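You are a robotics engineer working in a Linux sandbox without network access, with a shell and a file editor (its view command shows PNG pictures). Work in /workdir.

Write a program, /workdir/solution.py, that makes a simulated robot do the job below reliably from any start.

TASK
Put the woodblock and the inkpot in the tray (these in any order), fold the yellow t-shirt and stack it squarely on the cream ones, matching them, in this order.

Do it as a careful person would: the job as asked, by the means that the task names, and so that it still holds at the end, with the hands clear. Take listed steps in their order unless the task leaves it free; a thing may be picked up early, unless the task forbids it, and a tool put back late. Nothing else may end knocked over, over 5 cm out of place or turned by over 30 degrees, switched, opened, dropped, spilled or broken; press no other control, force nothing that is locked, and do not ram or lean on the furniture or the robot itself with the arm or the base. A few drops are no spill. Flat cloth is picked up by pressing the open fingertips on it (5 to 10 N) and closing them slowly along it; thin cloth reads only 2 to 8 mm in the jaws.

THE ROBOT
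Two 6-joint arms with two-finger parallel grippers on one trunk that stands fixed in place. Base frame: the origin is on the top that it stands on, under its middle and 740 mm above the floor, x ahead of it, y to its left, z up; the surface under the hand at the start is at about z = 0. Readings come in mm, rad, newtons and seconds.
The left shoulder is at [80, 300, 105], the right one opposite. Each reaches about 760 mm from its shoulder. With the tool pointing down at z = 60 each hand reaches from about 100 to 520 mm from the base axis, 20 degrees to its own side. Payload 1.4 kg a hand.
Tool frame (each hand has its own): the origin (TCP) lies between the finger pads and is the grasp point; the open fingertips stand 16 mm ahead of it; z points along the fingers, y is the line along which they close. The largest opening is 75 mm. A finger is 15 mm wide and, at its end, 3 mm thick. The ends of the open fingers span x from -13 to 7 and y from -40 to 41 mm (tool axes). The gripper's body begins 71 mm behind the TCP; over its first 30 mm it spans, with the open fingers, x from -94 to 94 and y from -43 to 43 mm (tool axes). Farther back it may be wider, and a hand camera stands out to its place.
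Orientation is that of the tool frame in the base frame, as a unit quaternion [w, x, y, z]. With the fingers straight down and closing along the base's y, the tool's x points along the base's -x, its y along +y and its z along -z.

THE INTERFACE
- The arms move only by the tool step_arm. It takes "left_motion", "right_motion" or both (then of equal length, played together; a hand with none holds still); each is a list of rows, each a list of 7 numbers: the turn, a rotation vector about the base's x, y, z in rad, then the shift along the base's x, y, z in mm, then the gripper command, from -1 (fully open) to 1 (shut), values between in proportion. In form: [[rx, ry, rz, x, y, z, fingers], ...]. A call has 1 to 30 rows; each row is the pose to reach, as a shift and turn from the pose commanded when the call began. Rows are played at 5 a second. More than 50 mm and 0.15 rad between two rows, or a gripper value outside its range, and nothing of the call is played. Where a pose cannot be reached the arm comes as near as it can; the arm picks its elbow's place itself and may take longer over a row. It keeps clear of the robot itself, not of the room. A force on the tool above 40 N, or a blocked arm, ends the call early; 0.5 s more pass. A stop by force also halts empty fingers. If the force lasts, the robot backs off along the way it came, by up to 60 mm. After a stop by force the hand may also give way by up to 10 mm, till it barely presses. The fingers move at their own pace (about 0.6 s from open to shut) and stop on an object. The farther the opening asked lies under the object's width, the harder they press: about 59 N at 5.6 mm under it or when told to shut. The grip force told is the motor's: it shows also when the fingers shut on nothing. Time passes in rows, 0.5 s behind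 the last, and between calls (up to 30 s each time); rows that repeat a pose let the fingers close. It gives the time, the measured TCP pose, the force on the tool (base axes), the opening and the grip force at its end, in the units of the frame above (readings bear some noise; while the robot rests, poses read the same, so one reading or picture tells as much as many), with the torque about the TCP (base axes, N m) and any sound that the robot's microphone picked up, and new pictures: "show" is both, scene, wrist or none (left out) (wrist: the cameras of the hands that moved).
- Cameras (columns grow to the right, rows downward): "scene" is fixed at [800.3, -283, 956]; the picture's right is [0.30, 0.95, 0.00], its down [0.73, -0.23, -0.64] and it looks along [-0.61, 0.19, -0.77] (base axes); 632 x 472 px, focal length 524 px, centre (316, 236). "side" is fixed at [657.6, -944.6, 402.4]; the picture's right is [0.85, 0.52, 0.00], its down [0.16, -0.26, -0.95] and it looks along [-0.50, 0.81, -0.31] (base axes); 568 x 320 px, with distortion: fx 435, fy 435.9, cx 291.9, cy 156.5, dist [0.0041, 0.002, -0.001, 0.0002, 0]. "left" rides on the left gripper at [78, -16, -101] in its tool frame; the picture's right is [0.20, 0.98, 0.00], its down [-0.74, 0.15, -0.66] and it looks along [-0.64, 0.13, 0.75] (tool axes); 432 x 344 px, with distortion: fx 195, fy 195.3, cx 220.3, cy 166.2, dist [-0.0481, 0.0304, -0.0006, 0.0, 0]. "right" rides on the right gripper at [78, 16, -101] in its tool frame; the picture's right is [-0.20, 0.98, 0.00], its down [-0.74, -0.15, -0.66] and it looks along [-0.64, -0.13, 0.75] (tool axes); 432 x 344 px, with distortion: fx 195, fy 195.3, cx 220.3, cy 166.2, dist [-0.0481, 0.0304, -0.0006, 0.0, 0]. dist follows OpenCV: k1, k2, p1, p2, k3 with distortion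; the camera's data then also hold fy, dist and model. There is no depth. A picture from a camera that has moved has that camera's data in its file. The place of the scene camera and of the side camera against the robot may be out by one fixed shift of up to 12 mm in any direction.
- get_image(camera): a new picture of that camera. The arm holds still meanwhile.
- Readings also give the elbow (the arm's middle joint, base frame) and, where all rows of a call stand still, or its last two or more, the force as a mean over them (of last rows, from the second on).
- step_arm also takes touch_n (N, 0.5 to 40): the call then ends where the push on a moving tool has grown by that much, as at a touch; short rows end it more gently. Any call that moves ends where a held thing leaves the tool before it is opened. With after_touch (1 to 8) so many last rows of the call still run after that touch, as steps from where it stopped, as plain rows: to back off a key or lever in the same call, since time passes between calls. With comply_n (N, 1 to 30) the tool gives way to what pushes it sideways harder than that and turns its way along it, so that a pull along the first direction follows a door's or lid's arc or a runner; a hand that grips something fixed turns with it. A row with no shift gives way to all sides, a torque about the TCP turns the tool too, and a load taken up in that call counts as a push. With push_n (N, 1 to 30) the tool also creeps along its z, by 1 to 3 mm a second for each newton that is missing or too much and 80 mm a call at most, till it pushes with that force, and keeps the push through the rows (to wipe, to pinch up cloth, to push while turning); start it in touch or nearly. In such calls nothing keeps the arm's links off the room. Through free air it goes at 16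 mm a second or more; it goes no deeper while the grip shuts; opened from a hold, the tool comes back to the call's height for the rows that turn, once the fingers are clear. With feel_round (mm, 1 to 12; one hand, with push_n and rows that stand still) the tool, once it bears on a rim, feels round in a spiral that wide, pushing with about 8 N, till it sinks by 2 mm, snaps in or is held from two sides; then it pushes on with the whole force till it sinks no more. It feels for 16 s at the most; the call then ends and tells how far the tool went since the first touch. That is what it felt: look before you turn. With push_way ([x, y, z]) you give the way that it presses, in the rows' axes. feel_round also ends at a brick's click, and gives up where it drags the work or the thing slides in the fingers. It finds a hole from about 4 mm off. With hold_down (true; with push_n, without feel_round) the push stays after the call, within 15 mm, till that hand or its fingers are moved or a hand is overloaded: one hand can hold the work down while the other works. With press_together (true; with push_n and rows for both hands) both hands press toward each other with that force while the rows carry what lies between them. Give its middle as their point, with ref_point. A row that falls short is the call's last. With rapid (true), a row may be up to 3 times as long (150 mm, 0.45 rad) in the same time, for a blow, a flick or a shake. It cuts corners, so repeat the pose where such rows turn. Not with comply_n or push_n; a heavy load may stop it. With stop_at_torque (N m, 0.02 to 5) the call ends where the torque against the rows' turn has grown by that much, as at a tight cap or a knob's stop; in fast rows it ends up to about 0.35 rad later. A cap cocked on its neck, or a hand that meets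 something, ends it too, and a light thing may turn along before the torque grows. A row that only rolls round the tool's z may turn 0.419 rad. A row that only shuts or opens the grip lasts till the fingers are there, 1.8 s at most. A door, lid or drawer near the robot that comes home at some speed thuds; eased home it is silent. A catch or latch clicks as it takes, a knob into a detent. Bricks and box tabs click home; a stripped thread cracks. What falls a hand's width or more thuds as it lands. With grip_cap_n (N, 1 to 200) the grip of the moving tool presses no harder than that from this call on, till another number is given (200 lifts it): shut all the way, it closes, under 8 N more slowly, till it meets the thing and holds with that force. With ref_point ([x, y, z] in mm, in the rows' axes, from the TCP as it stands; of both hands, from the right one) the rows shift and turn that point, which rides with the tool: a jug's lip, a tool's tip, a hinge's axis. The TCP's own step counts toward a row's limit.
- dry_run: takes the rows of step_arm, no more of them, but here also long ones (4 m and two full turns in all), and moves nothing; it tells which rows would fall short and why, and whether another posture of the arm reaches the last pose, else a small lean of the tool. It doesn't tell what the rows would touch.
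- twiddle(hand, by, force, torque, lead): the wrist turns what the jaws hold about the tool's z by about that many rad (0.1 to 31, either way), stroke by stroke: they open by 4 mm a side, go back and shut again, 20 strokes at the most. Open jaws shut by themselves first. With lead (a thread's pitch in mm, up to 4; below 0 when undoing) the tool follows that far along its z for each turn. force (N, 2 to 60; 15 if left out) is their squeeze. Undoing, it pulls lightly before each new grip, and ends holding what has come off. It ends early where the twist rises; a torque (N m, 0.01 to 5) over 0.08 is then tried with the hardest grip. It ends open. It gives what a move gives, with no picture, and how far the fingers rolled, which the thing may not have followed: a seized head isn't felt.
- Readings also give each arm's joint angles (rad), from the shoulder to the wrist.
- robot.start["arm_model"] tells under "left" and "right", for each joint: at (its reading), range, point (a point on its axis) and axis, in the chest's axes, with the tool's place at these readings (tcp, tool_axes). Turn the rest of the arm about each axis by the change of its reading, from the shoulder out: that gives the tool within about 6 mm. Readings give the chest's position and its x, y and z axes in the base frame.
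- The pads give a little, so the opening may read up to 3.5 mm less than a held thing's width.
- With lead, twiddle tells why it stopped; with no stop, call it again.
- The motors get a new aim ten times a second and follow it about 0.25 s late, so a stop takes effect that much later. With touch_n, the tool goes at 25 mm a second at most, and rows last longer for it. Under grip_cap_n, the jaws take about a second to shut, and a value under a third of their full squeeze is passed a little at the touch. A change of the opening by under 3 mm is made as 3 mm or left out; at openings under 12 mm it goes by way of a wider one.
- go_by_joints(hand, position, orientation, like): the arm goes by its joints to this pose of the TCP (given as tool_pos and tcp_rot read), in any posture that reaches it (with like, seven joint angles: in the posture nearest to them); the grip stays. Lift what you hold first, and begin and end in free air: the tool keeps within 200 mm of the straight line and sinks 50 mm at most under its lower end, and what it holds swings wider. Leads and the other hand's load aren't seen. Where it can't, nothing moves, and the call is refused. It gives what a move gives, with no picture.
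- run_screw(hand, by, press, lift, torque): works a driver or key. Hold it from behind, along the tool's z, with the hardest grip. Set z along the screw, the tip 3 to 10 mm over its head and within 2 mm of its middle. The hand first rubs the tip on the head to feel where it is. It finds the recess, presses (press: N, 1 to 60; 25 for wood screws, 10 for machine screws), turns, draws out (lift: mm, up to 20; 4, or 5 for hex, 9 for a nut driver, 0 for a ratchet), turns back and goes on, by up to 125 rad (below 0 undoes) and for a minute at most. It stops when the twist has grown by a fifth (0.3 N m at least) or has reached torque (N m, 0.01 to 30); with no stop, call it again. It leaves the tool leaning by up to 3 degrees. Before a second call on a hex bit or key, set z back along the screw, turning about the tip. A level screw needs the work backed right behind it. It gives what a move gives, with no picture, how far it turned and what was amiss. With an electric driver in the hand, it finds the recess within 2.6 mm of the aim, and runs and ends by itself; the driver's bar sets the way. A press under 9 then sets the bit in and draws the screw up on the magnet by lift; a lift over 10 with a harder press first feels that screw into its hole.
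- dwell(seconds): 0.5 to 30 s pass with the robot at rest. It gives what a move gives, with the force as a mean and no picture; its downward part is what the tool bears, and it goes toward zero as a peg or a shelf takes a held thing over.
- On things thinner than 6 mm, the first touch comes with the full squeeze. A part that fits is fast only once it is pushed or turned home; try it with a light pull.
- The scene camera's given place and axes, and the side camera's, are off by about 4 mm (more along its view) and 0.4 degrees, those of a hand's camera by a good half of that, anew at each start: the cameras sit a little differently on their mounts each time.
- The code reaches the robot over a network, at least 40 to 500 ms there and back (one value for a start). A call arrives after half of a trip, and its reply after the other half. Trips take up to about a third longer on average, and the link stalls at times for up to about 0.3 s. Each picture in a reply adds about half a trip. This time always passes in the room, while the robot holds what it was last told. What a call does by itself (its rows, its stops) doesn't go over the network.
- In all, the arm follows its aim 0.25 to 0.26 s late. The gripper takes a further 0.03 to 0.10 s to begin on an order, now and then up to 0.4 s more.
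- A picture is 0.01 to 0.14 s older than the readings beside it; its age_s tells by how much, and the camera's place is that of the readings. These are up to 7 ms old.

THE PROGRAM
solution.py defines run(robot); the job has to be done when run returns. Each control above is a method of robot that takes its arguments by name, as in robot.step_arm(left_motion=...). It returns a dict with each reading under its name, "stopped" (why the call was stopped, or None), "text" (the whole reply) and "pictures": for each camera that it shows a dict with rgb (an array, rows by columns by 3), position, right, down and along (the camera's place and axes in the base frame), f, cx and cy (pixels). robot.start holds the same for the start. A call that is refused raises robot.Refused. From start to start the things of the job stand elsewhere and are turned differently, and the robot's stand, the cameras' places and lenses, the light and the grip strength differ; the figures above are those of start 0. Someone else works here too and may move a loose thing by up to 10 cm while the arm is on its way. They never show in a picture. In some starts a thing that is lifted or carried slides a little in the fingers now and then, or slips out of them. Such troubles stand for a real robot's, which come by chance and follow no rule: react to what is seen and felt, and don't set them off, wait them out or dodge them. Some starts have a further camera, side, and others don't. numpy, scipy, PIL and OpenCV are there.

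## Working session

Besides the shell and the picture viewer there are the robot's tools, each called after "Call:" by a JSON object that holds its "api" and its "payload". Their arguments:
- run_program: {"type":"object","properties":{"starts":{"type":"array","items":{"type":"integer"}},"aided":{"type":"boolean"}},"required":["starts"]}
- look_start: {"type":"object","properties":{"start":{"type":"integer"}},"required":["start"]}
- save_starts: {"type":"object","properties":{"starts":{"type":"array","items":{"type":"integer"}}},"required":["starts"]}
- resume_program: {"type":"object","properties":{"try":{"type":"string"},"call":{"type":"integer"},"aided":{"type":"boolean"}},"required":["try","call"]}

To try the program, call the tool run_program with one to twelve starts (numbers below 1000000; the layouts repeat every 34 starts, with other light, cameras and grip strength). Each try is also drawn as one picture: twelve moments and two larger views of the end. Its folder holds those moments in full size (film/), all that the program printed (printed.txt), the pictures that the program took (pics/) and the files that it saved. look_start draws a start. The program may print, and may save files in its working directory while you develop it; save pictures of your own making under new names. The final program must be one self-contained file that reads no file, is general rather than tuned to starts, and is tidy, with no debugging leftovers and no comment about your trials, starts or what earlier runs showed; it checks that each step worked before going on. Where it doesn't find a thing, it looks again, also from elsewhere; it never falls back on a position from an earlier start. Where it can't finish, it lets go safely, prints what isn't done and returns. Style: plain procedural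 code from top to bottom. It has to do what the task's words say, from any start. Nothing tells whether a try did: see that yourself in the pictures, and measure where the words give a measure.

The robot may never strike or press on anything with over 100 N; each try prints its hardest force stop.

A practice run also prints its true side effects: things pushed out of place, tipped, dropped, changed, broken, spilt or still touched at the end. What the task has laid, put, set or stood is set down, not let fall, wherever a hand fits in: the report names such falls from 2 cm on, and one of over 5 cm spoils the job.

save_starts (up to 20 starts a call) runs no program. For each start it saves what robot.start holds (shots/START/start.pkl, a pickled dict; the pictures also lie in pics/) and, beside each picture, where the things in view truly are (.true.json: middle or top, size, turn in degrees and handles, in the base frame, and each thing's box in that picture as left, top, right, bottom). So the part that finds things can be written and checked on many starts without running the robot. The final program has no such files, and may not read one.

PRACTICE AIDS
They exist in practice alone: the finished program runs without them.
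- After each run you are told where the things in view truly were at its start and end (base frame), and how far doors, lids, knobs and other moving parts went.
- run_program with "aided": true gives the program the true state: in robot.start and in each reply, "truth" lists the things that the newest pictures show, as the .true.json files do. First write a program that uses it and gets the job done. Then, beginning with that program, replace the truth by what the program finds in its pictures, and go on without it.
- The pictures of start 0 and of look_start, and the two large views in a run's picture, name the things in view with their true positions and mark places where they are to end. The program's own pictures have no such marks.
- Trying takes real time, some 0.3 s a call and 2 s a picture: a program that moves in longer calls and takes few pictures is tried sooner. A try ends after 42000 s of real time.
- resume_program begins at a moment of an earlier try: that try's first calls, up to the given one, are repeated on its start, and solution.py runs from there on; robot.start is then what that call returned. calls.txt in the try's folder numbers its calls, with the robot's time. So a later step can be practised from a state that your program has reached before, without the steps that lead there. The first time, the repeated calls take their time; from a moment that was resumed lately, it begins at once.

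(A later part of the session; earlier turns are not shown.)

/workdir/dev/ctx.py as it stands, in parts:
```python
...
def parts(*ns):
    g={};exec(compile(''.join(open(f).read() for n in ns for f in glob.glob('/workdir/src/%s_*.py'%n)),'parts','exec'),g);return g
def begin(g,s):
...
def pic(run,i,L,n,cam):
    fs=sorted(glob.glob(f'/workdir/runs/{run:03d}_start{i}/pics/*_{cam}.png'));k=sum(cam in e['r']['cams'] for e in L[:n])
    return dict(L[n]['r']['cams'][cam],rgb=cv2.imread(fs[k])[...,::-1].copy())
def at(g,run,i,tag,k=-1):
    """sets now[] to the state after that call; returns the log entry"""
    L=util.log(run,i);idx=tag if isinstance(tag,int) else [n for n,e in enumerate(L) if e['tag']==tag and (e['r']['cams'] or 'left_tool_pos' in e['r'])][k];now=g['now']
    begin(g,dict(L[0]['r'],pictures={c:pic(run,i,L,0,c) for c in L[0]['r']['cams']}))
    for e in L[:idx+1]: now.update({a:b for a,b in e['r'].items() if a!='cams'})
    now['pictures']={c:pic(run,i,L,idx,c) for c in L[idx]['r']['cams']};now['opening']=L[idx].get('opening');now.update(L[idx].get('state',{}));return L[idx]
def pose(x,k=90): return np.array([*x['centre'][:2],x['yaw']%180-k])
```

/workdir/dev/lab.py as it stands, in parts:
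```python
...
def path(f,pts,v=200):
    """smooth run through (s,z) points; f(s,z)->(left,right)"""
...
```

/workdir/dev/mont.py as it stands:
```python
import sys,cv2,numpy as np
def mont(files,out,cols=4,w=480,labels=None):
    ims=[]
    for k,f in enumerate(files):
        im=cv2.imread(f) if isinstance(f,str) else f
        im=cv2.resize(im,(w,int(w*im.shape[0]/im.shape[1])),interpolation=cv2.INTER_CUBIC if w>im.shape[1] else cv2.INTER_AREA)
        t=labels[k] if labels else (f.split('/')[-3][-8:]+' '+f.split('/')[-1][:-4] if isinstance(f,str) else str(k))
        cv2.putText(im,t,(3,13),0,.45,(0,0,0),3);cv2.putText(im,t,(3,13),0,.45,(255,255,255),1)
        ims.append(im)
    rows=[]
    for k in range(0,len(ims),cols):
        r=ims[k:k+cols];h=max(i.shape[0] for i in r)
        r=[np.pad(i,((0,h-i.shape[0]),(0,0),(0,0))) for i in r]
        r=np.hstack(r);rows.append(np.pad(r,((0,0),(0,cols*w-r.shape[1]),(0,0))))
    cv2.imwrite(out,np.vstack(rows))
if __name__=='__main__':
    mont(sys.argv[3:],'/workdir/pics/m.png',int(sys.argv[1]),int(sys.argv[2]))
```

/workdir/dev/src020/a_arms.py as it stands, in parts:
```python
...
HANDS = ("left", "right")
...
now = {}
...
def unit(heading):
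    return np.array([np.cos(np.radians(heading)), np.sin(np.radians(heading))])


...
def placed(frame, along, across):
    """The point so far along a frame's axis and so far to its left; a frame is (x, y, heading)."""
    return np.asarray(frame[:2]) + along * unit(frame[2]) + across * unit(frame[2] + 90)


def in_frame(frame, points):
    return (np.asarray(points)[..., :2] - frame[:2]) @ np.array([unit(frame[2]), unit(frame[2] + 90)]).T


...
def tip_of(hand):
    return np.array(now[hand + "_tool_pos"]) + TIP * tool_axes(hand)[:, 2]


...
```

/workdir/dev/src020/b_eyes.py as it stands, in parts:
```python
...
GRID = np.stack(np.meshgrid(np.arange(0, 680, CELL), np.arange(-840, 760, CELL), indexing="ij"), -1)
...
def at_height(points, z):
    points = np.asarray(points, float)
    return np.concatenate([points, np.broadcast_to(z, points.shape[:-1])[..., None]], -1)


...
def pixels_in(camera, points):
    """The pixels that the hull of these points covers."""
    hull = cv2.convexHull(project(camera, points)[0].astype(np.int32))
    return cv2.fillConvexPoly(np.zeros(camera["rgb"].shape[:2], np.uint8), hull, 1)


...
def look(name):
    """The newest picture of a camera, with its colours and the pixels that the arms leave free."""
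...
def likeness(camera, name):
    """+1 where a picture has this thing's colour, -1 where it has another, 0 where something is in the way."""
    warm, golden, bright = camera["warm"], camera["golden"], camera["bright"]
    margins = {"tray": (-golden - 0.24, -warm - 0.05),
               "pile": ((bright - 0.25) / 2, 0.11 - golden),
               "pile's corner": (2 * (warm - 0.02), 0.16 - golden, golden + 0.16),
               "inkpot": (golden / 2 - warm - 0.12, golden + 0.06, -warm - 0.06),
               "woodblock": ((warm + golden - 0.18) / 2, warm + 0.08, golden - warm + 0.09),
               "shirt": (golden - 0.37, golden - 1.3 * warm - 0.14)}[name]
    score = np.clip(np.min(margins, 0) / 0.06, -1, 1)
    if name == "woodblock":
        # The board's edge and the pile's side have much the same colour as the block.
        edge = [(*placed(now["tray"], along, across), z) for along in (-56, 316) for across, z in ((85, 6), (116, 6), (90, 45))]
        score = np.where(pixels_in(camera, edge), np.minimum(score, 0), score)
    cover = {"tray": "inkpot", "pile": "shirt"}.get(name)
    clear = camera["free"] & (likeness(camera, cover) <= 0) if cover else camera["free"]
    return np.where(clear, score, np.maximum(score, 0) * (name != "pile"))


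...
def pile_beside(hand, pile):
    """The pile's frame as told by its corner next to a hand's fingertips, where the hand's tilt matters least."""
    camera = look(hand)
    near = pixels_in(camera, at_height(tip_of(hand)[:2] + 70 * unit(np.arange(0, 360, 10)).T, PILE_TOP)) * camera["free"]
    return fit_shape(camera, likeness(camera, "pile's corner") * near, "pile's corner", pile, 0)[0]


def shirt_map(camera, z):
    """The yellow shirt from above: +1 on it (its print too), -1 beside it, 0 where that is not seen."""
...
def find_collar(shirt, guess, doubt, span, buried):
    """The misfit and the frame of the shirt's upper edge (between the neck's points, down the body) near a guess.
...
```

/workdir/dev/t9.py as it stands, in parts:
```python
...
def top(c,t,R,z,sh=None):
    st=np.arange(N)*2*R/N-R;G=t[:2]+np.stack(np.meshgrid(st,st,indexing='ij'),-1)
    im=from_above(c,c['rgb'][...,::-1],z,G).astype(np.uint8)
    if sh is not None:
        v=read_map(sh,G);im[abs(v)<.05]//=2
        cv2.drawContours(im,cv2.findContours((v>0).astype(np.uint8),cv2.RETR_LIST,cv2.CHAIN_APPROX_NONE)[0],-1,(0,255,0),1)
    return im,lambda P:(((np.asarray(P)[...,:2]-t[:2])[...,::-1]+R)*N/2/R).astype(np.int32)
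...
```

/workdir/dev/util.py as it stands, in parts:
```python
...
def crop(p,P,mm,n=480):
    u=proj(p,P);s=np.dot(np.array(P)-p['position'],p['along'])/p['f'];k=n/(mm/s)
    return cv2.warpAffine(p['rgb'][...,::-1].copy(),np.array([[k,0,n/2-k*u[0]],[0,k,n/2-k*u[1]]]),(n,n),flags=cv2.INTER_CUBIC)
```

View /workdir/pics/m.png

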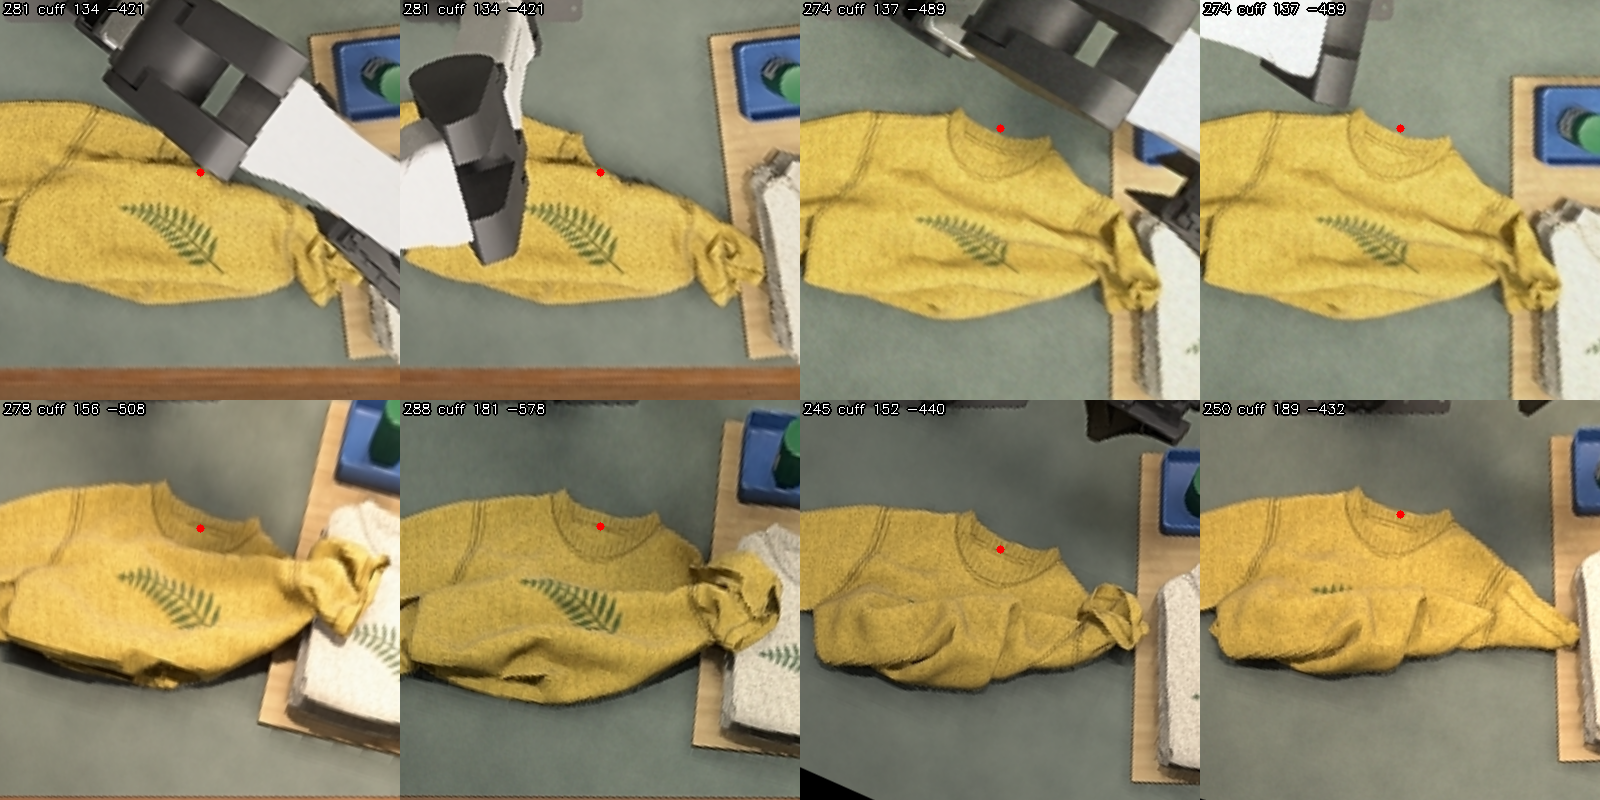

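```bash
cd /workdir; cat > dev/t39.py <<'E'
"""drag path (white), start heap centre (cyan), true neck (red) on the view after the drag"""
import sys;sys.path.insert(0,'/workdir/dev')
sys.argv.insert(1,'0')
from t9 import *
ims=[];labs=[]
for spec in sys.argv[2:]:
  run,ids=spec.split(':');run=int(run)
  for i in map(int,ids.split(',')):
    L=util.log(run,i);cs=[k for k,e in enumerate(L) if e['tag']=='drag_out.carry'];path=[]
    for k in cs:
        p=np.array(L[k-1]['r']['right_tool_pos']);path+=[p]+list(p+np.array(L[k]['args']['right_motion'])[:,3:6])
    ks=[k for k,e in enumerate(L) if k>cs[-1] and e['tag'].endswith('clear_view') and 'scene' in e['r']['cams']];k=ks[0]
    if len(ks)>1 and ks[1]==k+1: k+=1
    y0=[x for e in L[:cs[0]] for x in e['r'].get('truth') or [] if 'neck' in x][-1]
    at(g,run,i,k);nk=[x['neck'] for e in L[:k+1] for x in e['r'].get('truth') or [] if 'neck' in x][-1]
    im,px=top(look('scene'),np.array([300,nk[1]-80,0]),290,4);cv2.circle(im,tuple(px(nk)),4,(0,0,255),-1);cv2.polylines(im,[px(np.array(path))],False,(255,255,255),1)
    cv2.circle(im,tuple(px(y0['centre'])),4,(255,255,0),-1);cv2.circle(im,tuple(px(y0['neck'])),3,(255,0,255),-1)
    ims.append(im);labs.append('%d:%d cuff %d %d neck %d %d'%(run,i,*path[0][:2],*nk[:2]))
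mont(ims,'/workdir/pics/m.png',4,400,labs)
E
python3 dev/t39.py 20:281,274,278,288,292,298,283,280 16:9,2,14,7,22,12,6,16
```

```text
(no output)
```

View /workdir/pics/m.png

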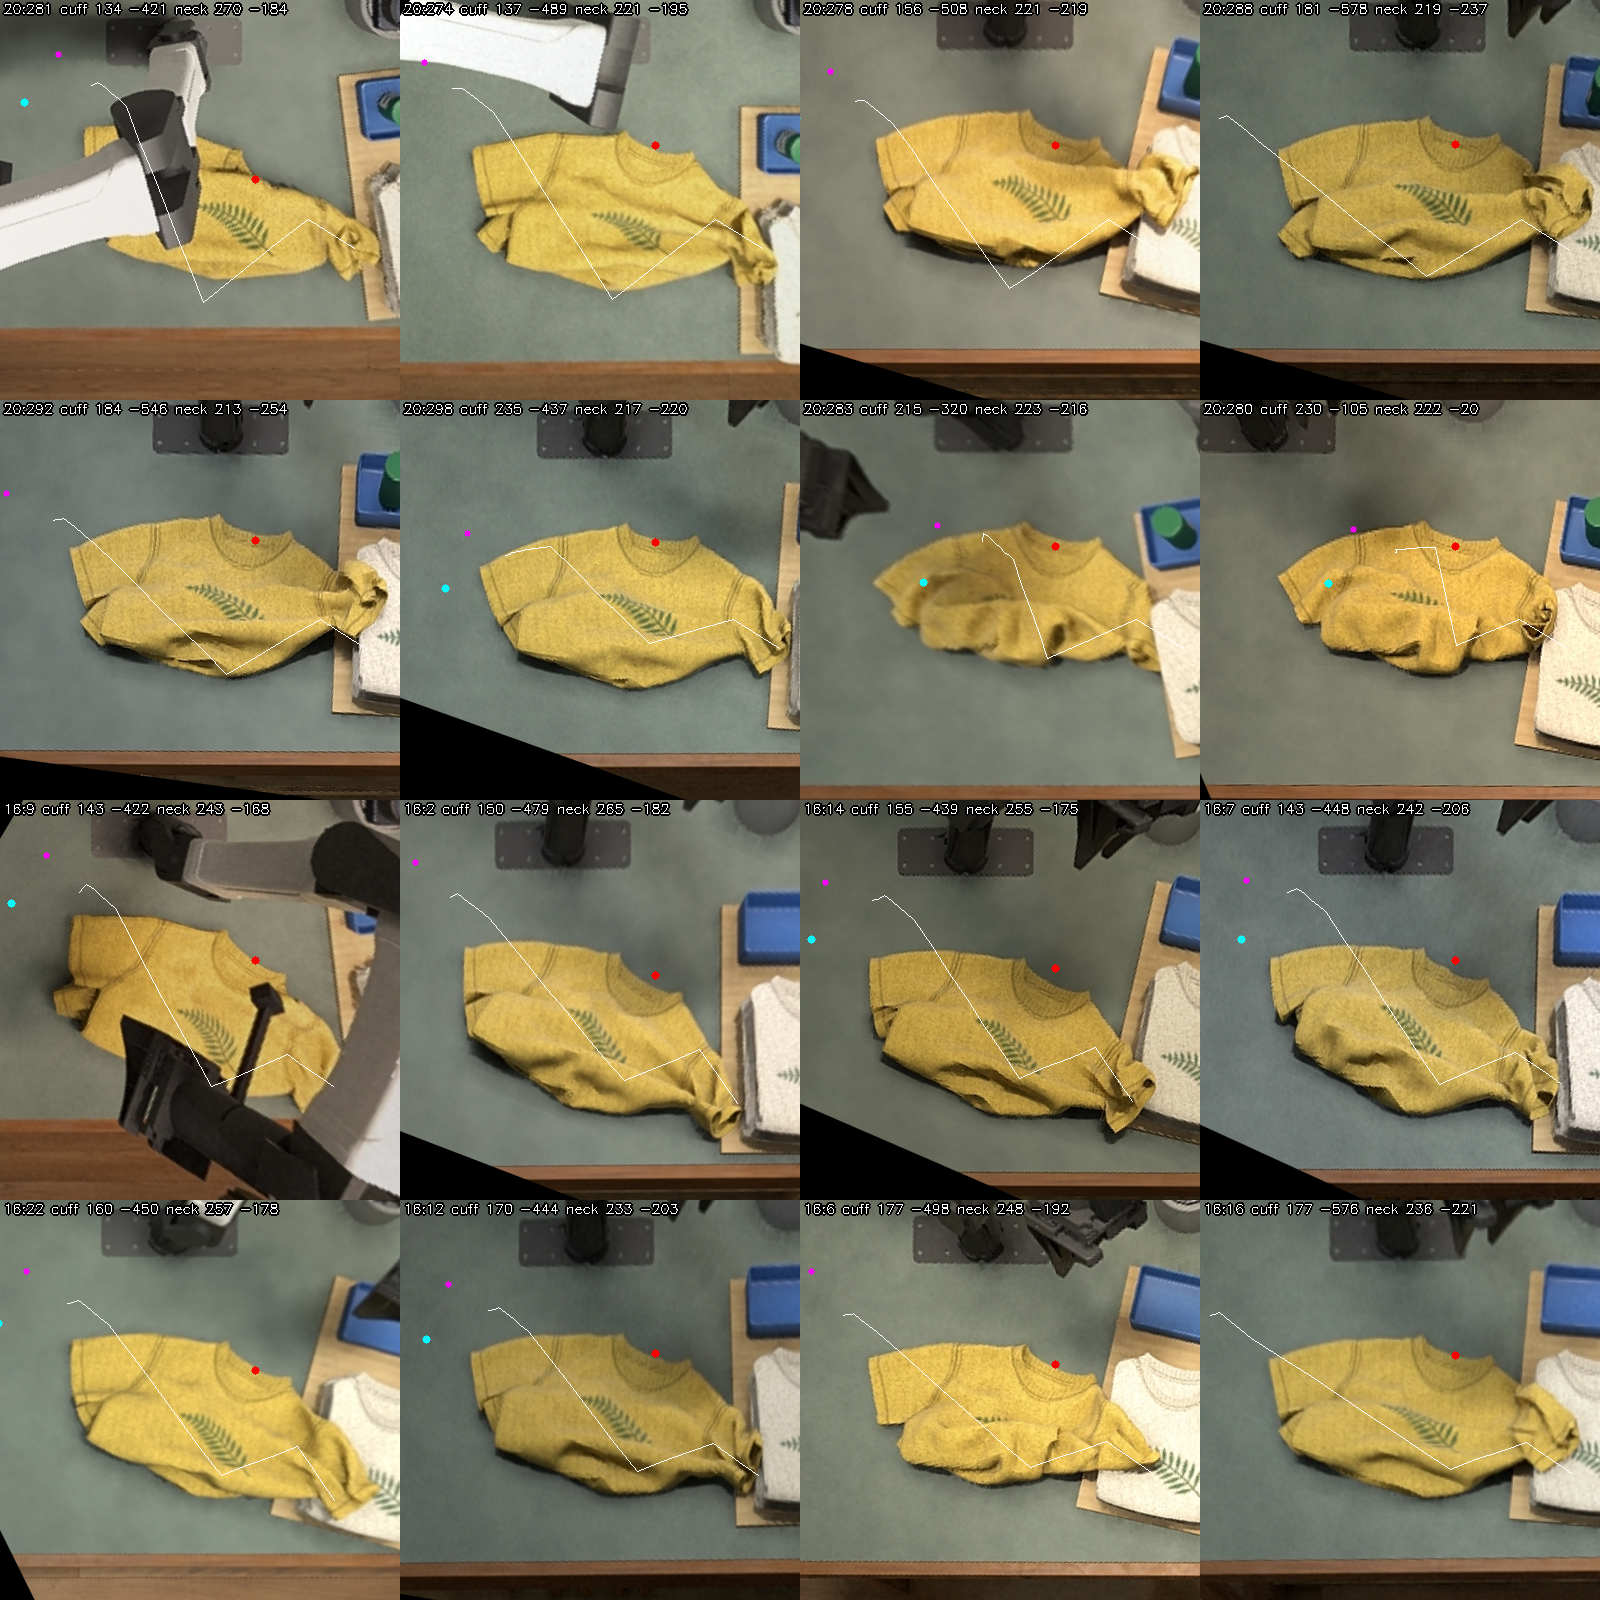

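```bash
cd /workdir
cat > /tmp/a.py <<'E'
import sys,glob;sys.path.insert(0,'/workdir/dev')
from ctx import *
np.set_printoptions(precision=0,suppress=True,linewidth=200,legacy='1.25')
g=parts('a','b');globals().update({k:v for k,v in g.items() if k[0]!='_'})
rows=[]
for d in sorted(glob.glob('/workdir/runs/0[12]*_start*')):
    b=d.split('/')[-1];run,i=int(b[:3]),int(b.split('start')[1])
    if run not in(10,11,12,14,15,20): continue
    L=util.log(run,i);T=None;s=''
    for k,e in enumerate(L):
        for x in e['r'].get('truth') or []:
            if x['name'].startswith('folded') and x['centre'][2]>30: T=pose(x)
        for n in e.get('notes',[]):
            if n[0]=='sight':
                at(g,run,i,k);h=n[1];c=look(h);sc=n[3].copy();sc[:2]-=L[-1]['state']['scene shift'][:2]
                t=tip_of(h);near=pixels_in(c,at_height(t[:2]+70*unit(np.arange(0,360,10)).T,48))*c['free']>0
                inn=pixels_in(c,at_height([placed(T,*q) for q in np.array([[-70,10],[85,10],[85,60],[-70,60]])],48))>0
                out=pixels_in(c,at_height([placed(T,*q) for q in np.array([[-100,150],[60,150],[60,220],[-100,220]])],0))>0
                a=c['warm'][near&inn];o=c['warm'][out&c['free']]
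                fit=pile_beside(h,sc);rows.append((run,i,h,in_frame(T,fit)))
                s+=' | %s pile %s table %s fit %s'%(h[0],np.percentile(a,[10,50,90])*1000 if len(a) else '',np.percentile(o,[10,50,90])*1000 if len(o) else '',in_frame(T,fit))
    if s: print(run,i,s)
E
python3 /tmp/a.py
```

```text
10 137  | l pile [-31.  78.  93.] table [-6.  8. 21.] fit [-4. -2.]
10 138  | l pile [-51.  82.  98.] table [-10.   1.  14.] fit [-3. -2.] | r pile [ 97. 117. 139.] table [ 8. 18. 29.] fit [1. 2.]
10 140  | l pile [-60.  80. 103.] table [ 1.  7. 14.] fit [-11.  -4.] | r pile [ 99. 113. 129.] table [ 1. 11. 23.] fit [  6. -13.]
10 143  | l pile [-33.  91. 102.] table [-14.  -4.   8.] fit [ 1. -5.] | r pile [106. 123. 135.] table [ 7. 14. 22.] fit [-5. 17.]
10 144  | l pile [ 99. 105. 112.] table  fit [-7. -5.]
10 148  | l pile [-45. -12.  25.] table [-11.  -2.   7.] fit [ 23. -93.] | r pile [101. 115. 132.] table [ 8. 19. 26.] fit [-4. -1.]
10 150  | l pile [-86.  75. 105.] table [ 2. 10. 17.] fit [-6.  5.] | r pile [105. 127. 141.] table [ 4. 13. 22.] fit [ 7. -7.]
10 151  | l pile  table  fit [-11.  -2.] | r pile  table [ 5. 12. 60.] fit [-14.   3.]
10 152  | l pile [-47.  94. 110.] table [-4. 12. 27.] fit [-4.  6.] | r pile [ 96. 118. 136.] table [ 6. 15. 25.] fit [-6.  4.]
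10 154  | l pile  table  fit [-1. -4.] | r pile  table [-4.  1.  5.] fit [-6. -1.]
10 156  | l pile [-37.  89. 102.] table [-8.  6. 18.] fit [-1. -4.] | r pile [ 88. 104. 125.] table [ 1. 11. 20.] fit [ 4. -9.]
10 157  | l pile [-50.  58.  72.] table [-13.  -8.  -1.] fit [-2. -5.] | r pile [106. 134. 152.] table [-1.  9. 20.] fit [-0. -5.]
11 172  | l pile [-41.  89. 101.] table [-7.  1. 10.] fit [-4. -5.] | r pile [ 96. 109. 134.] table [ 3. 14. 24.] fit [ 0. -1.]
11 178  | l pile [-60.  85. 104.] table [ 5. 14. 24.] fit [-5. -1.]
11 180  | l pile [-48.  88.  99.] table [-1.  9. 18.] fit [-10.  -3.]
11 190  | l pile [-41.  89.  98.] table [-3.  3. 10.] fit [-2. -3.] | r pile [113. 129. 139.] table [ 3. 13. 21.] fit [ -0. -12.]
11 193  | l pile [ 40. 106. 114.] table  fit [-9. -5.] | r pile [134. 143. 150.] table [ 2.  8. 16.] fit [-5. -3.]
11 195  | l pile [-70.  26.  89.] table [-9.  6. 18.] fit [ 33. -51.] | r pile [ 87. 113. 132.] table [-0. 10. 20.] fit [-5.  2.]
11 197  | l pile [-50.  65.  98.] table [ 0. 10. 22.] fit [ 3. -5.] | r pile [ 88. 113. 134.] table [11. 20. 32.] fit [-12.  34.]
11 198  | l pile [-55.  82.  98.] table [-4.  6. 15.] fit [-7.  0.] | r pile [ 97. 122. 135.] table [11. 20. 28.] fit [-10.   9.]
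11 199  | l pile [-60.  83. 100.] table [-4.  4. 13.] fit [ 4. -6.]
11 200  | l pile [-31.  80.  90.] table [-13.  -3.  14.] fit [ 6. -5.] | r pile [ 72.  93. 121.] table [-1.  9. 18.] fit [-6. -1.]
11 201  | l pile  table  fit [ -1. -12.] | r pile  table [14. 22. 35.] fit [-6. 13.]
11 202  | l pile [-47.  72.  92.] table [-3.  4. 10.] fit [-1. -1.] | r pile [ 74. 102. 126.] table [-2.  6. 17.] fit [ 3. -7.]
12 204  | l pile [ -0.  99. 107.] table [-5.  5. 14.] fit [  9. -16.] | r pile [101. 119. 133.] table [ 5. 16. 27.] fit [1. 0.]
12 205  | l pile  table  fit [ 9. -5.] | r pile  table [12. 19. 52.] fit [ 2. -3.]
12 207  | l pile [-26.  87. 100.] table [-13.  -0.  14.] fit [ 6. -3.] | r pile [103. 116. 135.] table [ 9. 19. 30.] fit [ 4. -4.]
12 210  | l pile [-50.  86. 105.] table [-1.  5. 10.] fit [-14.  10.] | r pile [103. 122. 140.] table [-6.  9. 25.] fit [-5.  0.]
12 212  | l pile  table  fit [-7. -4.] | r pile [132. 136. 146.] table [14. 55. 95.] fit [-3.  2.]
12 214  | l pile [ 76. 112. 119.] table  fit [-13.  -0.] | r pile [118. 124. 144.] table [ 13.  56. 110.] fit [-22.   2.]
12 215  | l pile [81. 86. 93.] table  fit [-7. -4.] | r pile [123. 129. 136.] table [ 88.  96. 103.] fit [-3. 18.]
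12 217  | l pile  table  fit [-7. -1.] | r pile  table [83. 88. 94.] fit [-13.  10.]
12 221  | l pile [-56.  77.  97.] table [-19. -10.   2.] fit [-2.  4.] | r pile [111. 126. 137.] table [-1.  9. 20.] fit [-2. -3.]
12 223  | l pile  table  fit [-2. -7.] | r pile  table [127. 132. 147.] fit [13. 15.]
12 226  | l pile [-53.  93. 123.] table [-11.  -1.   9.] fit [-13.   3.] | r pile [111. 130. 144.] table [-1.  9. 17.] fit [ -5. -10.]
12 233  | l pile  table  fit [  4. -10.] | r pile  table [ 95. 101. 111.] fit [19. -4.]
14 0  | l pile [-30.  65.  81.] table [-2.  5. 10.] fit [  4. -13.] | r pile [ 93. 117. 132.] table [ 6. 14. 22.] fit [7. 4.]
14 12  | l pile [-42.  95. 107.] table [-555. -223.   11.] fit [ 6. -8.] | r pile [ 97. 118. 136.] table [-344.   21.   31.] fit [-4. -0.]
14 14  | l pile [-69.  78.  99.] table [ 2. 13. 25.] fit [-4. 10.] | r pile [ 90. 104. 120.] table [-0. 11. 21.] fit [ 3. -7.]
14 16  | l pile [-53.  80. 100.] table [-4.  7. 19.] fit [-9.  2.] | r pile [ 94. 116. 130.] table [ 7. 14. 24.] fit [-4.  4.]
14 17  | l pile [-55.  56.  86.] table [-13.  -6.   8.] fit [-4.  9.] | r pile [ 96. 118. 127.] table [ 7. 16. 27.] fit [ 3. -4.]
14 2  | l pile [-65.  81. 100.] table [ 16. 226. 252.] fit [-1. -1.] | r pile [104. 128. 139.] table [-456.   21.  214.] fit [-1. -3.]
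14 22  | l pile [-50.  90. 105.] table [-7.  5. 15.] fit [-12.   2.] | r pile [ 99. 118. 141.] table [ 5. 20. 35.] fit [ 2. -8.]
14 25  | l pile [-45.  93. 106.] table [ -7.   6. 250.] fit [-11.   6.] | r pile [112. 129. 139.] table [-355.   13.   95.] fit [-6.  2.]
14 3  | l pile [-19.  93. 113.] table [-4.  7. 18.] fit [13. -5.] | r pile [ 96. 114. 136.] table [-5. 10. 27.] fit [ 2. -8.]
14 4  | l pile [-20.  87. 112.] table [-5.  3. 13.] fit [-8. -6.] | r pile [101. 119. 135.] table [-552.   12.  186.] fit [10.  2.]
14 6  | l pile [-52.  75.  95.] table [-7.  4. 16.] fit [-13.   6.] | r pile [ 92. 116. 129.] table [-51.  12.  20.] fit [-3. -4.]
14 7  | l pile [-91.  72.  99.] table [-8. -2.  5.] fit [4. 2.] | r pile [ 99. 126. 143.] table [10. 21. 33.] fit [ 9. 32.]
15 238  | l pile [-38.  94. 101.] table [-3.  3.  9.] fit [  1. -14.] | r pile [ 95. 117. 136.] table [ 3. 14. 24.] fit [-0.  3.]
15 239  | l pile [-47.  83. 101.] table [-6.  4. 14.] fit [-3.  2.]
15 242  | l pile [-62.  72.  86.] table [-1.  5. 11.] fit [-8. -5.] | r pile [ 82. 104. 121.] table [ 5. 16. 28.] fit [  7. -12.]
15 245  | l pile [-50.  76.  91.] table [-15.  -6.   4.] fit [ 0. -4.] | r pile [102. 123. 144.] table [13. 21. 32.] fit [-6. 20.]
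15 246  | l pile [-64.  76.  99.] table [-1.  8. 17.] fit [-6. -3.]
15 250  | l pile [-46.  68.  85.] table [-8. -0.  7.] fit [ 2. -7.] | r pile [ 87. 107. 125.] table [ 8. 19. 26.] fit [-7.  0.]
15 251  | l pile [-72.  77. 105.] table [-7.  3. 13.] fit [-9.  8.] | r pile [105. 118. 136.] table [ 4. 15. 27.] fit [-9. 45.]
15 261  | l pile [-31.  94. 104.] table [-2.  6. 14.] fit [-7. -1.] | r pile [102. 116. 129.] table [-2.  7. 17.] fit [-5. -1.]
15 267  | l pile [-40.  89. 106.] table [-9.  3. 15.] fit [2. 1.]
15 269  | l pile [-49.  81. 104.] table [-17. -12.  -7.] fit [-1. -1.] | r pile [ 92. 118. 141.] table [ 4. 14. 24.] fit [-10.  23.]
20 273  | l pile [-42.  92. 101.] table [-1.  9. 19.] fit [ 1. -1.] | r pile [ 97. 107. 116.] table [-2.  6. 14.] fit [ 6. -5.]
20 274  | l pile [-13.  71.  89.] table [-12.   0.  13.] fit [ 1. -7.] | r pile [ 83. 100. 121.] table [ 1. 10. 19.] fit [ 1. -1.]
20 278  | l pile [-40.  40.  82.] table [-1.  4. 10.] fit [-8.  4.] | r pile [ 78. 105. 125.] table [ 5. 14. 23.] fit [-6. -4.]
20 280  | l pile [-63.  82. 103.] table [-5.  6. 19.] fit [-7.  3.]
20 281  | l pile [-33.  52.  65.] table [-13.  -6.   1.] fit [ 4. -5.] | r pile [ 87. 102. 126.] table [-5. 13. 26.] fit [ -1. -10.]
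20 282  | l pile [-71.  72.  96.] table [-8.  4. 16.] fit [-7. -2.]
20 283  | l pile [-64.  69.  92.] table [-21.  -7.   8.] fit [ 2. -1.] | r pile [ 94. 108. 128.] table [12. 23. 33.] fit [-14.  25.]
20 288  | l pile [-33.  98. 111.] table [ 4. 10. 16.] fit [-13.   7.] | r pile [103. 118. 133.] table [ 2. 12. 23.] fit [ 1. -1.]
20 291  | l pile [-51. 100. 122.] table [-6.  8. 20.] fit [-8. 22.] | r pile [108. 122. 139.] table [ 4. 15. 24.] fit [-10.  24.]
20 292  | l pile [-49.  82. 100.] table [-1.  6. 12.] fit [-7. -6.] | r pile [101. 127. 144.] table [ 4. 16. 24.] fit [  0. -12.]
20 298  | l pile [-43.  92. 106.] table [ 4. 11. 18.] fit [-12.  -5.] | r pile [ 91. 107. 128.] table [-1. 12. 25.] fit [6. 4.]
20 301  | l pile [-64.  79.  97.] table [-8.  3. 14.] fit [7. 2.]
```

```bash
cd /workdir; cat > /tmp/a.py <<'E'
import sys,glob;sys.path.insert(0,'/workdir/dev')
from ctx import *
np.set_printoptions(precision=0,suppress=True,linewidth=200,legacy='1.25')
src=''.join(open(f).read() for n in 'ab' for f in glob.glob('/workdir/src/%s_*.py'%n))
src=src.replace('2 * (warm - 0.02)','2 * (warm - TH[0])');g={'TH':[0.02]};exec(src,g);globals().update({k:v for k,v in g.items() if k[0]!='_'})
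rows=[]
for d in sorted(glob.glob('/workdir/runs/0[12]*_start*')):
    b=d.split('/')[-1];run,i=int(b[:3]),int(b.split('start')[1])
    if run not in(10,11,12,14,15,20): continue
    L=util.log(run,i);T=None;s=''
    for k,e in enumerate(L):
        for x in e['r'].get('truth') or []:
            if x['name'].startswith('folded') and x['centre'][2]>30: T=pose(x)
        for n in e.get('notes',[]):
            if n[0]=='sight':
                at(g,run,i,k);h=n[1];sc=n[3].copy();sc[:2]-=L[-1]['state']['scene shift'][:2]
                f=[]
                for TH[0] in(.02,.035,.045,.055): f.append(in_frame(T,pile_beside(h,sc)))
                f=np.array(f);rows.append((h=='right',*f.ravel()))
                if np.ptp(f,axis=0).max()>7 or abs(f).max()>18: print(run,i,h[0],*f,'scene',in_frame(T,sc))
R=np.array(rows)
for h in(0,1):
    r=R[R[:,0]==h,1:];print(h,'median',np.median(r,0),'p90 abs',np.percentile(abs(r-np.median(r,0)),90,axis=0))
E
python3 /tmp/a.py
```

```text
10 148 l [ 23. -93.] [ 23. -93.] [ 23. -93.] [   5. -111.] scene [9. 0.]
11 195 l [ 33. -51.] [  36. -122.] [  26. -129.] [  26. -129.] scene [ 36. -32.]
11 197 r [-12.  34.] [-8. 34.] [-4. 34.] [-12.  34.] scene [ 35. -10.]
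12 214 r [-22.   2.] [1. 3.] [1. 3.] [1. 3.] scene [-0. 12.]
12 215 r [-3. 18.] [-3. 18.] [-3. 18.] [ 1. 19.] scene [44. 12.]
12 233 r [19. -4.] [19. -4.] [19. -4.] [19. -2.] scene [44.  5.]
14 4 r [10.  2.] [ 9. -9.] [ 9. -9.] [ 9. -9.] scene [ 36. -38.]
14 7 r [ 9. 32.] [ 7. 22.] [ 7. 22.] [ 7. 22.] scene [ 43. -24.]
15 245 r [-6. 20.] [-6. 20.] [-6. 20.] [-6. 20.] scene [-4. -0.]
15 251 r [-9. 45.] [-33.  30.] [-65.  25.] [-11.  25.] scene [  5. -14.]
15 269 r [-10.  23.] [-10.  23.] [-10.  23.] [-10.  23.] scene [10. -5.]
20 281 l [ 4. -5.] [-2. -6.] [-2. -6.] [-4. -6.] scene [-9. -5.]
20 283 r [-14.  25.] [-14.  25.] [-14.  25.] [-14.  25.] scene [5. 4.]
20 291 l [-8. 22.] [-8. -2.] [-8. -2.] [-8. -2.] scene [ 6. -9.]
20 291 r [-10.  24.] [-10.  24.] [-10.  24.] [-10.  24.] scene [ 6. -9.]
0 median [-3. -3. -4. -3. -4. -3. -4. -3.] p90 abs [10. 11. 10. 10. 10.  9. 10. 10.]
1 median [-2. -1. -1. -1. -1. -1. -1. -1.] p90 abs [11. 22. 10. 22. 10. 22. 10. 22.]
```

```bash
cd /workdir; cat > /tmp/a.py <<'E'
import sys,glob;sys.path.insert(0,'/workdir/dev')
from ctx import *
np.set_printoptions(precision=1,suppress=True,linewidth=200,legacy='1.25')
g=parts('a','b','c','e');globals().update({k:v for k,v in g.items() if k[0]!='_'})
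rows=[]
for d in sorted(glob.glob('/workdir/runs/0[12]*_start*')):
    b=d.split('/')[-1];run,i=int(b[:3]),int(b.split('start')[1])
    if run not in(12,14,15,20) or i==281: continue
    L=util.log(run,i);ks=[k for k,e in enumerate(L) if e['tag']=='take_shoulders.hover']
    if not ks: continue
    k=ks[0];col=[n for e in L[:k] for n in e.get('notes',[]) if n[0]=='collar1'][-1][2];at(g,run,i,k);sh=now['scene shift'][:2]
    nk=[x['neck'] for e in L[:k+1] for x in e['r'].get('truth') or [] if 'neck' in x][-1]
    out=[]
    for h in HANDS:
        shirt=shirt_map(look(h),4)*(np.linalg.norm(GRID-tip_of(h)[:2],axis=-1)<125)
        for dbt in(17,32):
            m,c=find_collar(shirt,col,np.array([dbt,dbt,5]),(-125,125),4.5);out+=[*(c[:2]-col[:2])]
    rows.append([*sh,*out,*(np.array(nk[:2])-col[:2])]);r=np.array(rows[-1]).round()
    print(run,i,'shift',r[:2],'left',r[2:4],r[4:6],'right',r[6:8],r[8:10],'neck',r[10:])
R=np.array(rows)
for nm,c in(('left',4),('right',8),('neck',10)):
    for a in(0,1): p=np.polyfit(R[:,a],R[:,c+a],1);print(nm,a,p,'sd',R[:,c+a].std().round(1),(R[:,c+a]-np.polyval(p,R[:,a])).std().round(1))
E
python3 /tmp/a.py
```

```text
12 204 shift [8. 8.] left [ 6. -5.] [ 2. -9.] right [-4. -1.] [-8. 11.] neck [14.  5.]
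12 205 shift [-3.  0.] left [-1.  7.] [-1.  6.] right [ 5. -1.] [ 5. -1.] neck [11.  7.]
12 207 shift [ -1. -10.] left [ 7. -3.] [ -7. -25.] right [-5.  4.] [-5.  4.] neck [12.  4.]
12 210 shift [-7. 14.] left [12.  3.] [11.  4.] right [9. 6.] [ 9. 11.] neck [ 17. -11.]
12 212 shift [-5. -1.] left [3. 4.] [2. 4.] right [11.  4.] [ 7. 25.] neck [21.  4.]
12 214 shift [-1. -5.] left [10. 10.] [11. 15.] right [7. 7.] [7. 7.] neck [20. -0.]
12 215 shift [-26.  -8.] left [  3. -17.] [  4. -19.] right [13.  1.] [ 20. -18.] neck [ 27. -10.]
12 217 shift [-8. 13.] left [ -2. -12.] [ -2. -15.] right [4. 1.] [2. 7.] neck [ 17. -10.]
12 221 shift [-14.  -1.] left [-6. -8.] [-7. -9.] right [1. 4.] [ 0. 12.] neck [13. -5.]
12 223 shift [-8. 23.] left [-2. -2.] [-7. -6.] right [-2. -1.] [ -8. -11.] neck [ 4. -9.]
12 226 shift [-20.  16.] left [10.  0.] [10. -0.] right [9. 5.] [12. 16.] neck [22. -8.]
12 233 shift [-15.  -6.] left [-10.   1.] [-20. -11.] right [-5. -1.] [-6. -1.] neck [-3.  4.]
14 0 shift [-5.  5.] left [ 3. -7.] [ -1. -15.] right [-3. -2.] [-6.  3.] neck [12.  1.]
14 12 shift [-7.  3.] left [  5. -12.] [ 7. -9.] right [6. 4.] [6. 9.] neck [16.  1.]
14 14 shift [-22.  11.] left [ 7. -6.] [-10. -19.] right [6. 5.] [ 6. 11.] neck [13. -8.]
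14 16 shift [-9.  8.] left [15.  9.] [16. 11.] right [5. 4.] [ 3. 11.] neck [23. -5.]
14 17 shift [-7. 10.] left [ 3. -9.] [ 3. -9.] right [-1.  2.] [-1.  9.] neck [16. -8.]
14 2 shift [-15.  16.] left [  5. -11.] [  3. -13.] right [4. 6.] [5. 8.] neck [22. -0.]
14 22 shift [-1.  7.] left [ 0. -2.] [ 0. -2.] right [6. 7.] [ 6. 13.] neck [18. -5.]
14 25 shift [-23.  12.] left [15. -4.] [-29. -10.] right [-1.  7.] [-0.  7.] neck [25. -5.]
14 3 shift [7. 6.] left [ 2. -7.] [ 2. -7.] right [-5. -4.] [-5. -4.] neck [13.  1.]
14 4 shift [-16.  18.] left [0. 2.] [-10. -13.] right [-7. -3.] [-4. -8.] neck [12. -8.]
14 6 shift [-16.   6.] left [15.  2.] [16.  2.] right [14. -4.] [16. -5.] neck [24. -9.]
14 7 shift [-18.  12.] left [  8. -14.] [ 16. -11.] right [2. 5.] [  8. -14.] neck [ 12. -20.]
15 238 shift [-8.  3.] left [ 9. -5.] [ -2. -23.] right [1. 2.] [-1. 11.] neck [18.  1.]
15 239 shift [-18. -17.] left [ -5. -14.] [ -5. -17.] right [11. -7.] [12. -7.] neck [15. -5.]
15 242 shift [-20.  -2.] left [-1.  1.] [-1.  0.] right [ 1. -1.] [-2.  5.] neck [21.  3.]
15 245 shift [1. 8.] left [  4. -10.] [ -0. -31.] right [14.  7.] [15.  7.] neck [ 22. -13.]
15 246 shift [-18.   2.] left [ 4. -3.] [ 4. -4.] right [ 2. 13.] [ 4. 15.] neck [20.  0.]
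15 250 shift [-3.  2.] left [  7. -12.] [ -0. -24.] right [5. 8.] [ 5. 14.] neck [17. -1.]
15 251 shift [-12.  20.] left [  1. -10.] [  0. -14.] right [ 3. -4.] [ 3. -4.] neck [ 15. -16.]
15 261 shift [3. 7.] left [ 6. -3.] [ 6. -3.] right [5. 7.] [ 3. 12.] neck [18. -4.]
15 267 shift [ -7. -15.] left [-2.  1.] [-14. -18.] right [-1.  2.] [-5.  8.] neck [ 7. -1.]
15 269 shift [-18.   8.] left [  6. -18.] [  5. -27.] right [ 6. -2.] [ 6. -2.] neck [ 22. -15.]
20 273 shift [10. -1.] left [ -7. -12.] [ -8. -13.] right [-1. -2.] [ 2. -0.] neck [9. 1.]
20 274 shift [7. 4.] left [-2. -3.] [-20. -18.] right [-10.   2.] [-11.   7.] neck [ 6. -3.]
20 278 shift [-7. -3.] left [18.  2.] [19.  2.] right [18.  5.] [22. -2.] neck [30. -9.]
20 280 shift [-17.   7.] left [ 5. -8.] [ 6. -9.] right [11. 10.] [12. 11.] neck [25. -6.]
20 282 shift [-12.   0.] left [ 8. 11.] [ 9. 16.] right [10. 14.] [11. 14.] neck [26.  2.]
20 283 shift [-11.   5.] left [  6. -11.] [  2. -23.] right [8. 4.] [11. -3.] neck [23. -9.]
20 288 shift [-13.   8.] left [18.  8.] [21. 10.] right [ 4. -2.] [3. 6.] neck [26. -9.]
20 291 shift [-11.  29.] left [  7. -19.] [  7. -23.] right [5. 2.] [ 9. -2.] neck [ 25. -26.]
20 292 shift [-20.   4.] left [1. 6.] [ 2. 10.] right [10.  4.] [11. 10.] neck [22.  3.]
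20 298 shift [-18.   3.] left [-0.  1.] [-0. -1.] right [-1. -0.] [-3.  6.] neck [17. -6.]
20 301 shift [  0. -12.] left [-6. -1.] [-16.  -8.] right [-4.  1.] [-4.  1.] neck [ 1. -3.]
left 0 [-0.1 -0.3] sd 10.3 10.3
left 1 [-0.1 -8.2] sd 11.5 11.5
right 0 [-0.3  0.9] sd 7.5 7.0
right 1 [-0.   4.8] sd 8.5 8.5
neck 0 [-0.3 14.2] sd 7.1 6.6
neck 1 [-0.4 -2.7] sd 6.9 5.7
```

```bash
cd /workdir; cat > dev/fin.py <<'E'
"""fin.py run ids(:k): scene crop, side crop, two wrist views of the finished stack"""
import sys;sys.path.insert(0,'/workdir/dev')
from ctx import *
run=int(sys.argv[1]);ims=[];labs=[]
for spec in sys.argv[2:]:
    i,k=map(int,(spec+':0').split(':')[:2]);L=util.log(run,i)
    ends=[n for n,e in enumerate(L) if any(x[0]=='end' for x in e.get('notes',[]))];n=ends[k]
    P=[*[x for e in L[:n+1] for x in e['r'].get('truth') or [] if x['name'].startswith('folded') and x['centre'][2]>30][-1]['centre'][:2],55]
    sc=max(m for m in range(n+1) if 'scene' in L[m]['r']['cams']);ims.append(util.crop(pic(run,i,L,sc,'scene'),P,360,400));labs.append('%d'%i)
    if 'side' in L[n]['r']['cams']: ims.append(util.crop(pic(run,i,L,n,'side'),P,360,400))
    else: ims.append(np.zeros((400,400,3),np.uint8))
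    labs.append('')
    for m in [m for m in range(n+1,len(L)) if 'left' in L[m]['r']['cams']][:2]:
        ims.append(pic(run,i,L,m,'left')['rgb'][...,::-1].copy());labs.append(L[m]['tag'])
mont(ims,'/workdir/pics/m.png',4,400,labs)
E
python3 dev/fin.py 20 282 280 278 292 291; cp pics/m.png pics/m1.png; python3 dev/fin.py 20 288 298 283 301 273; cp pics/m.png pics/m2.png
```

```text
(no output)
```

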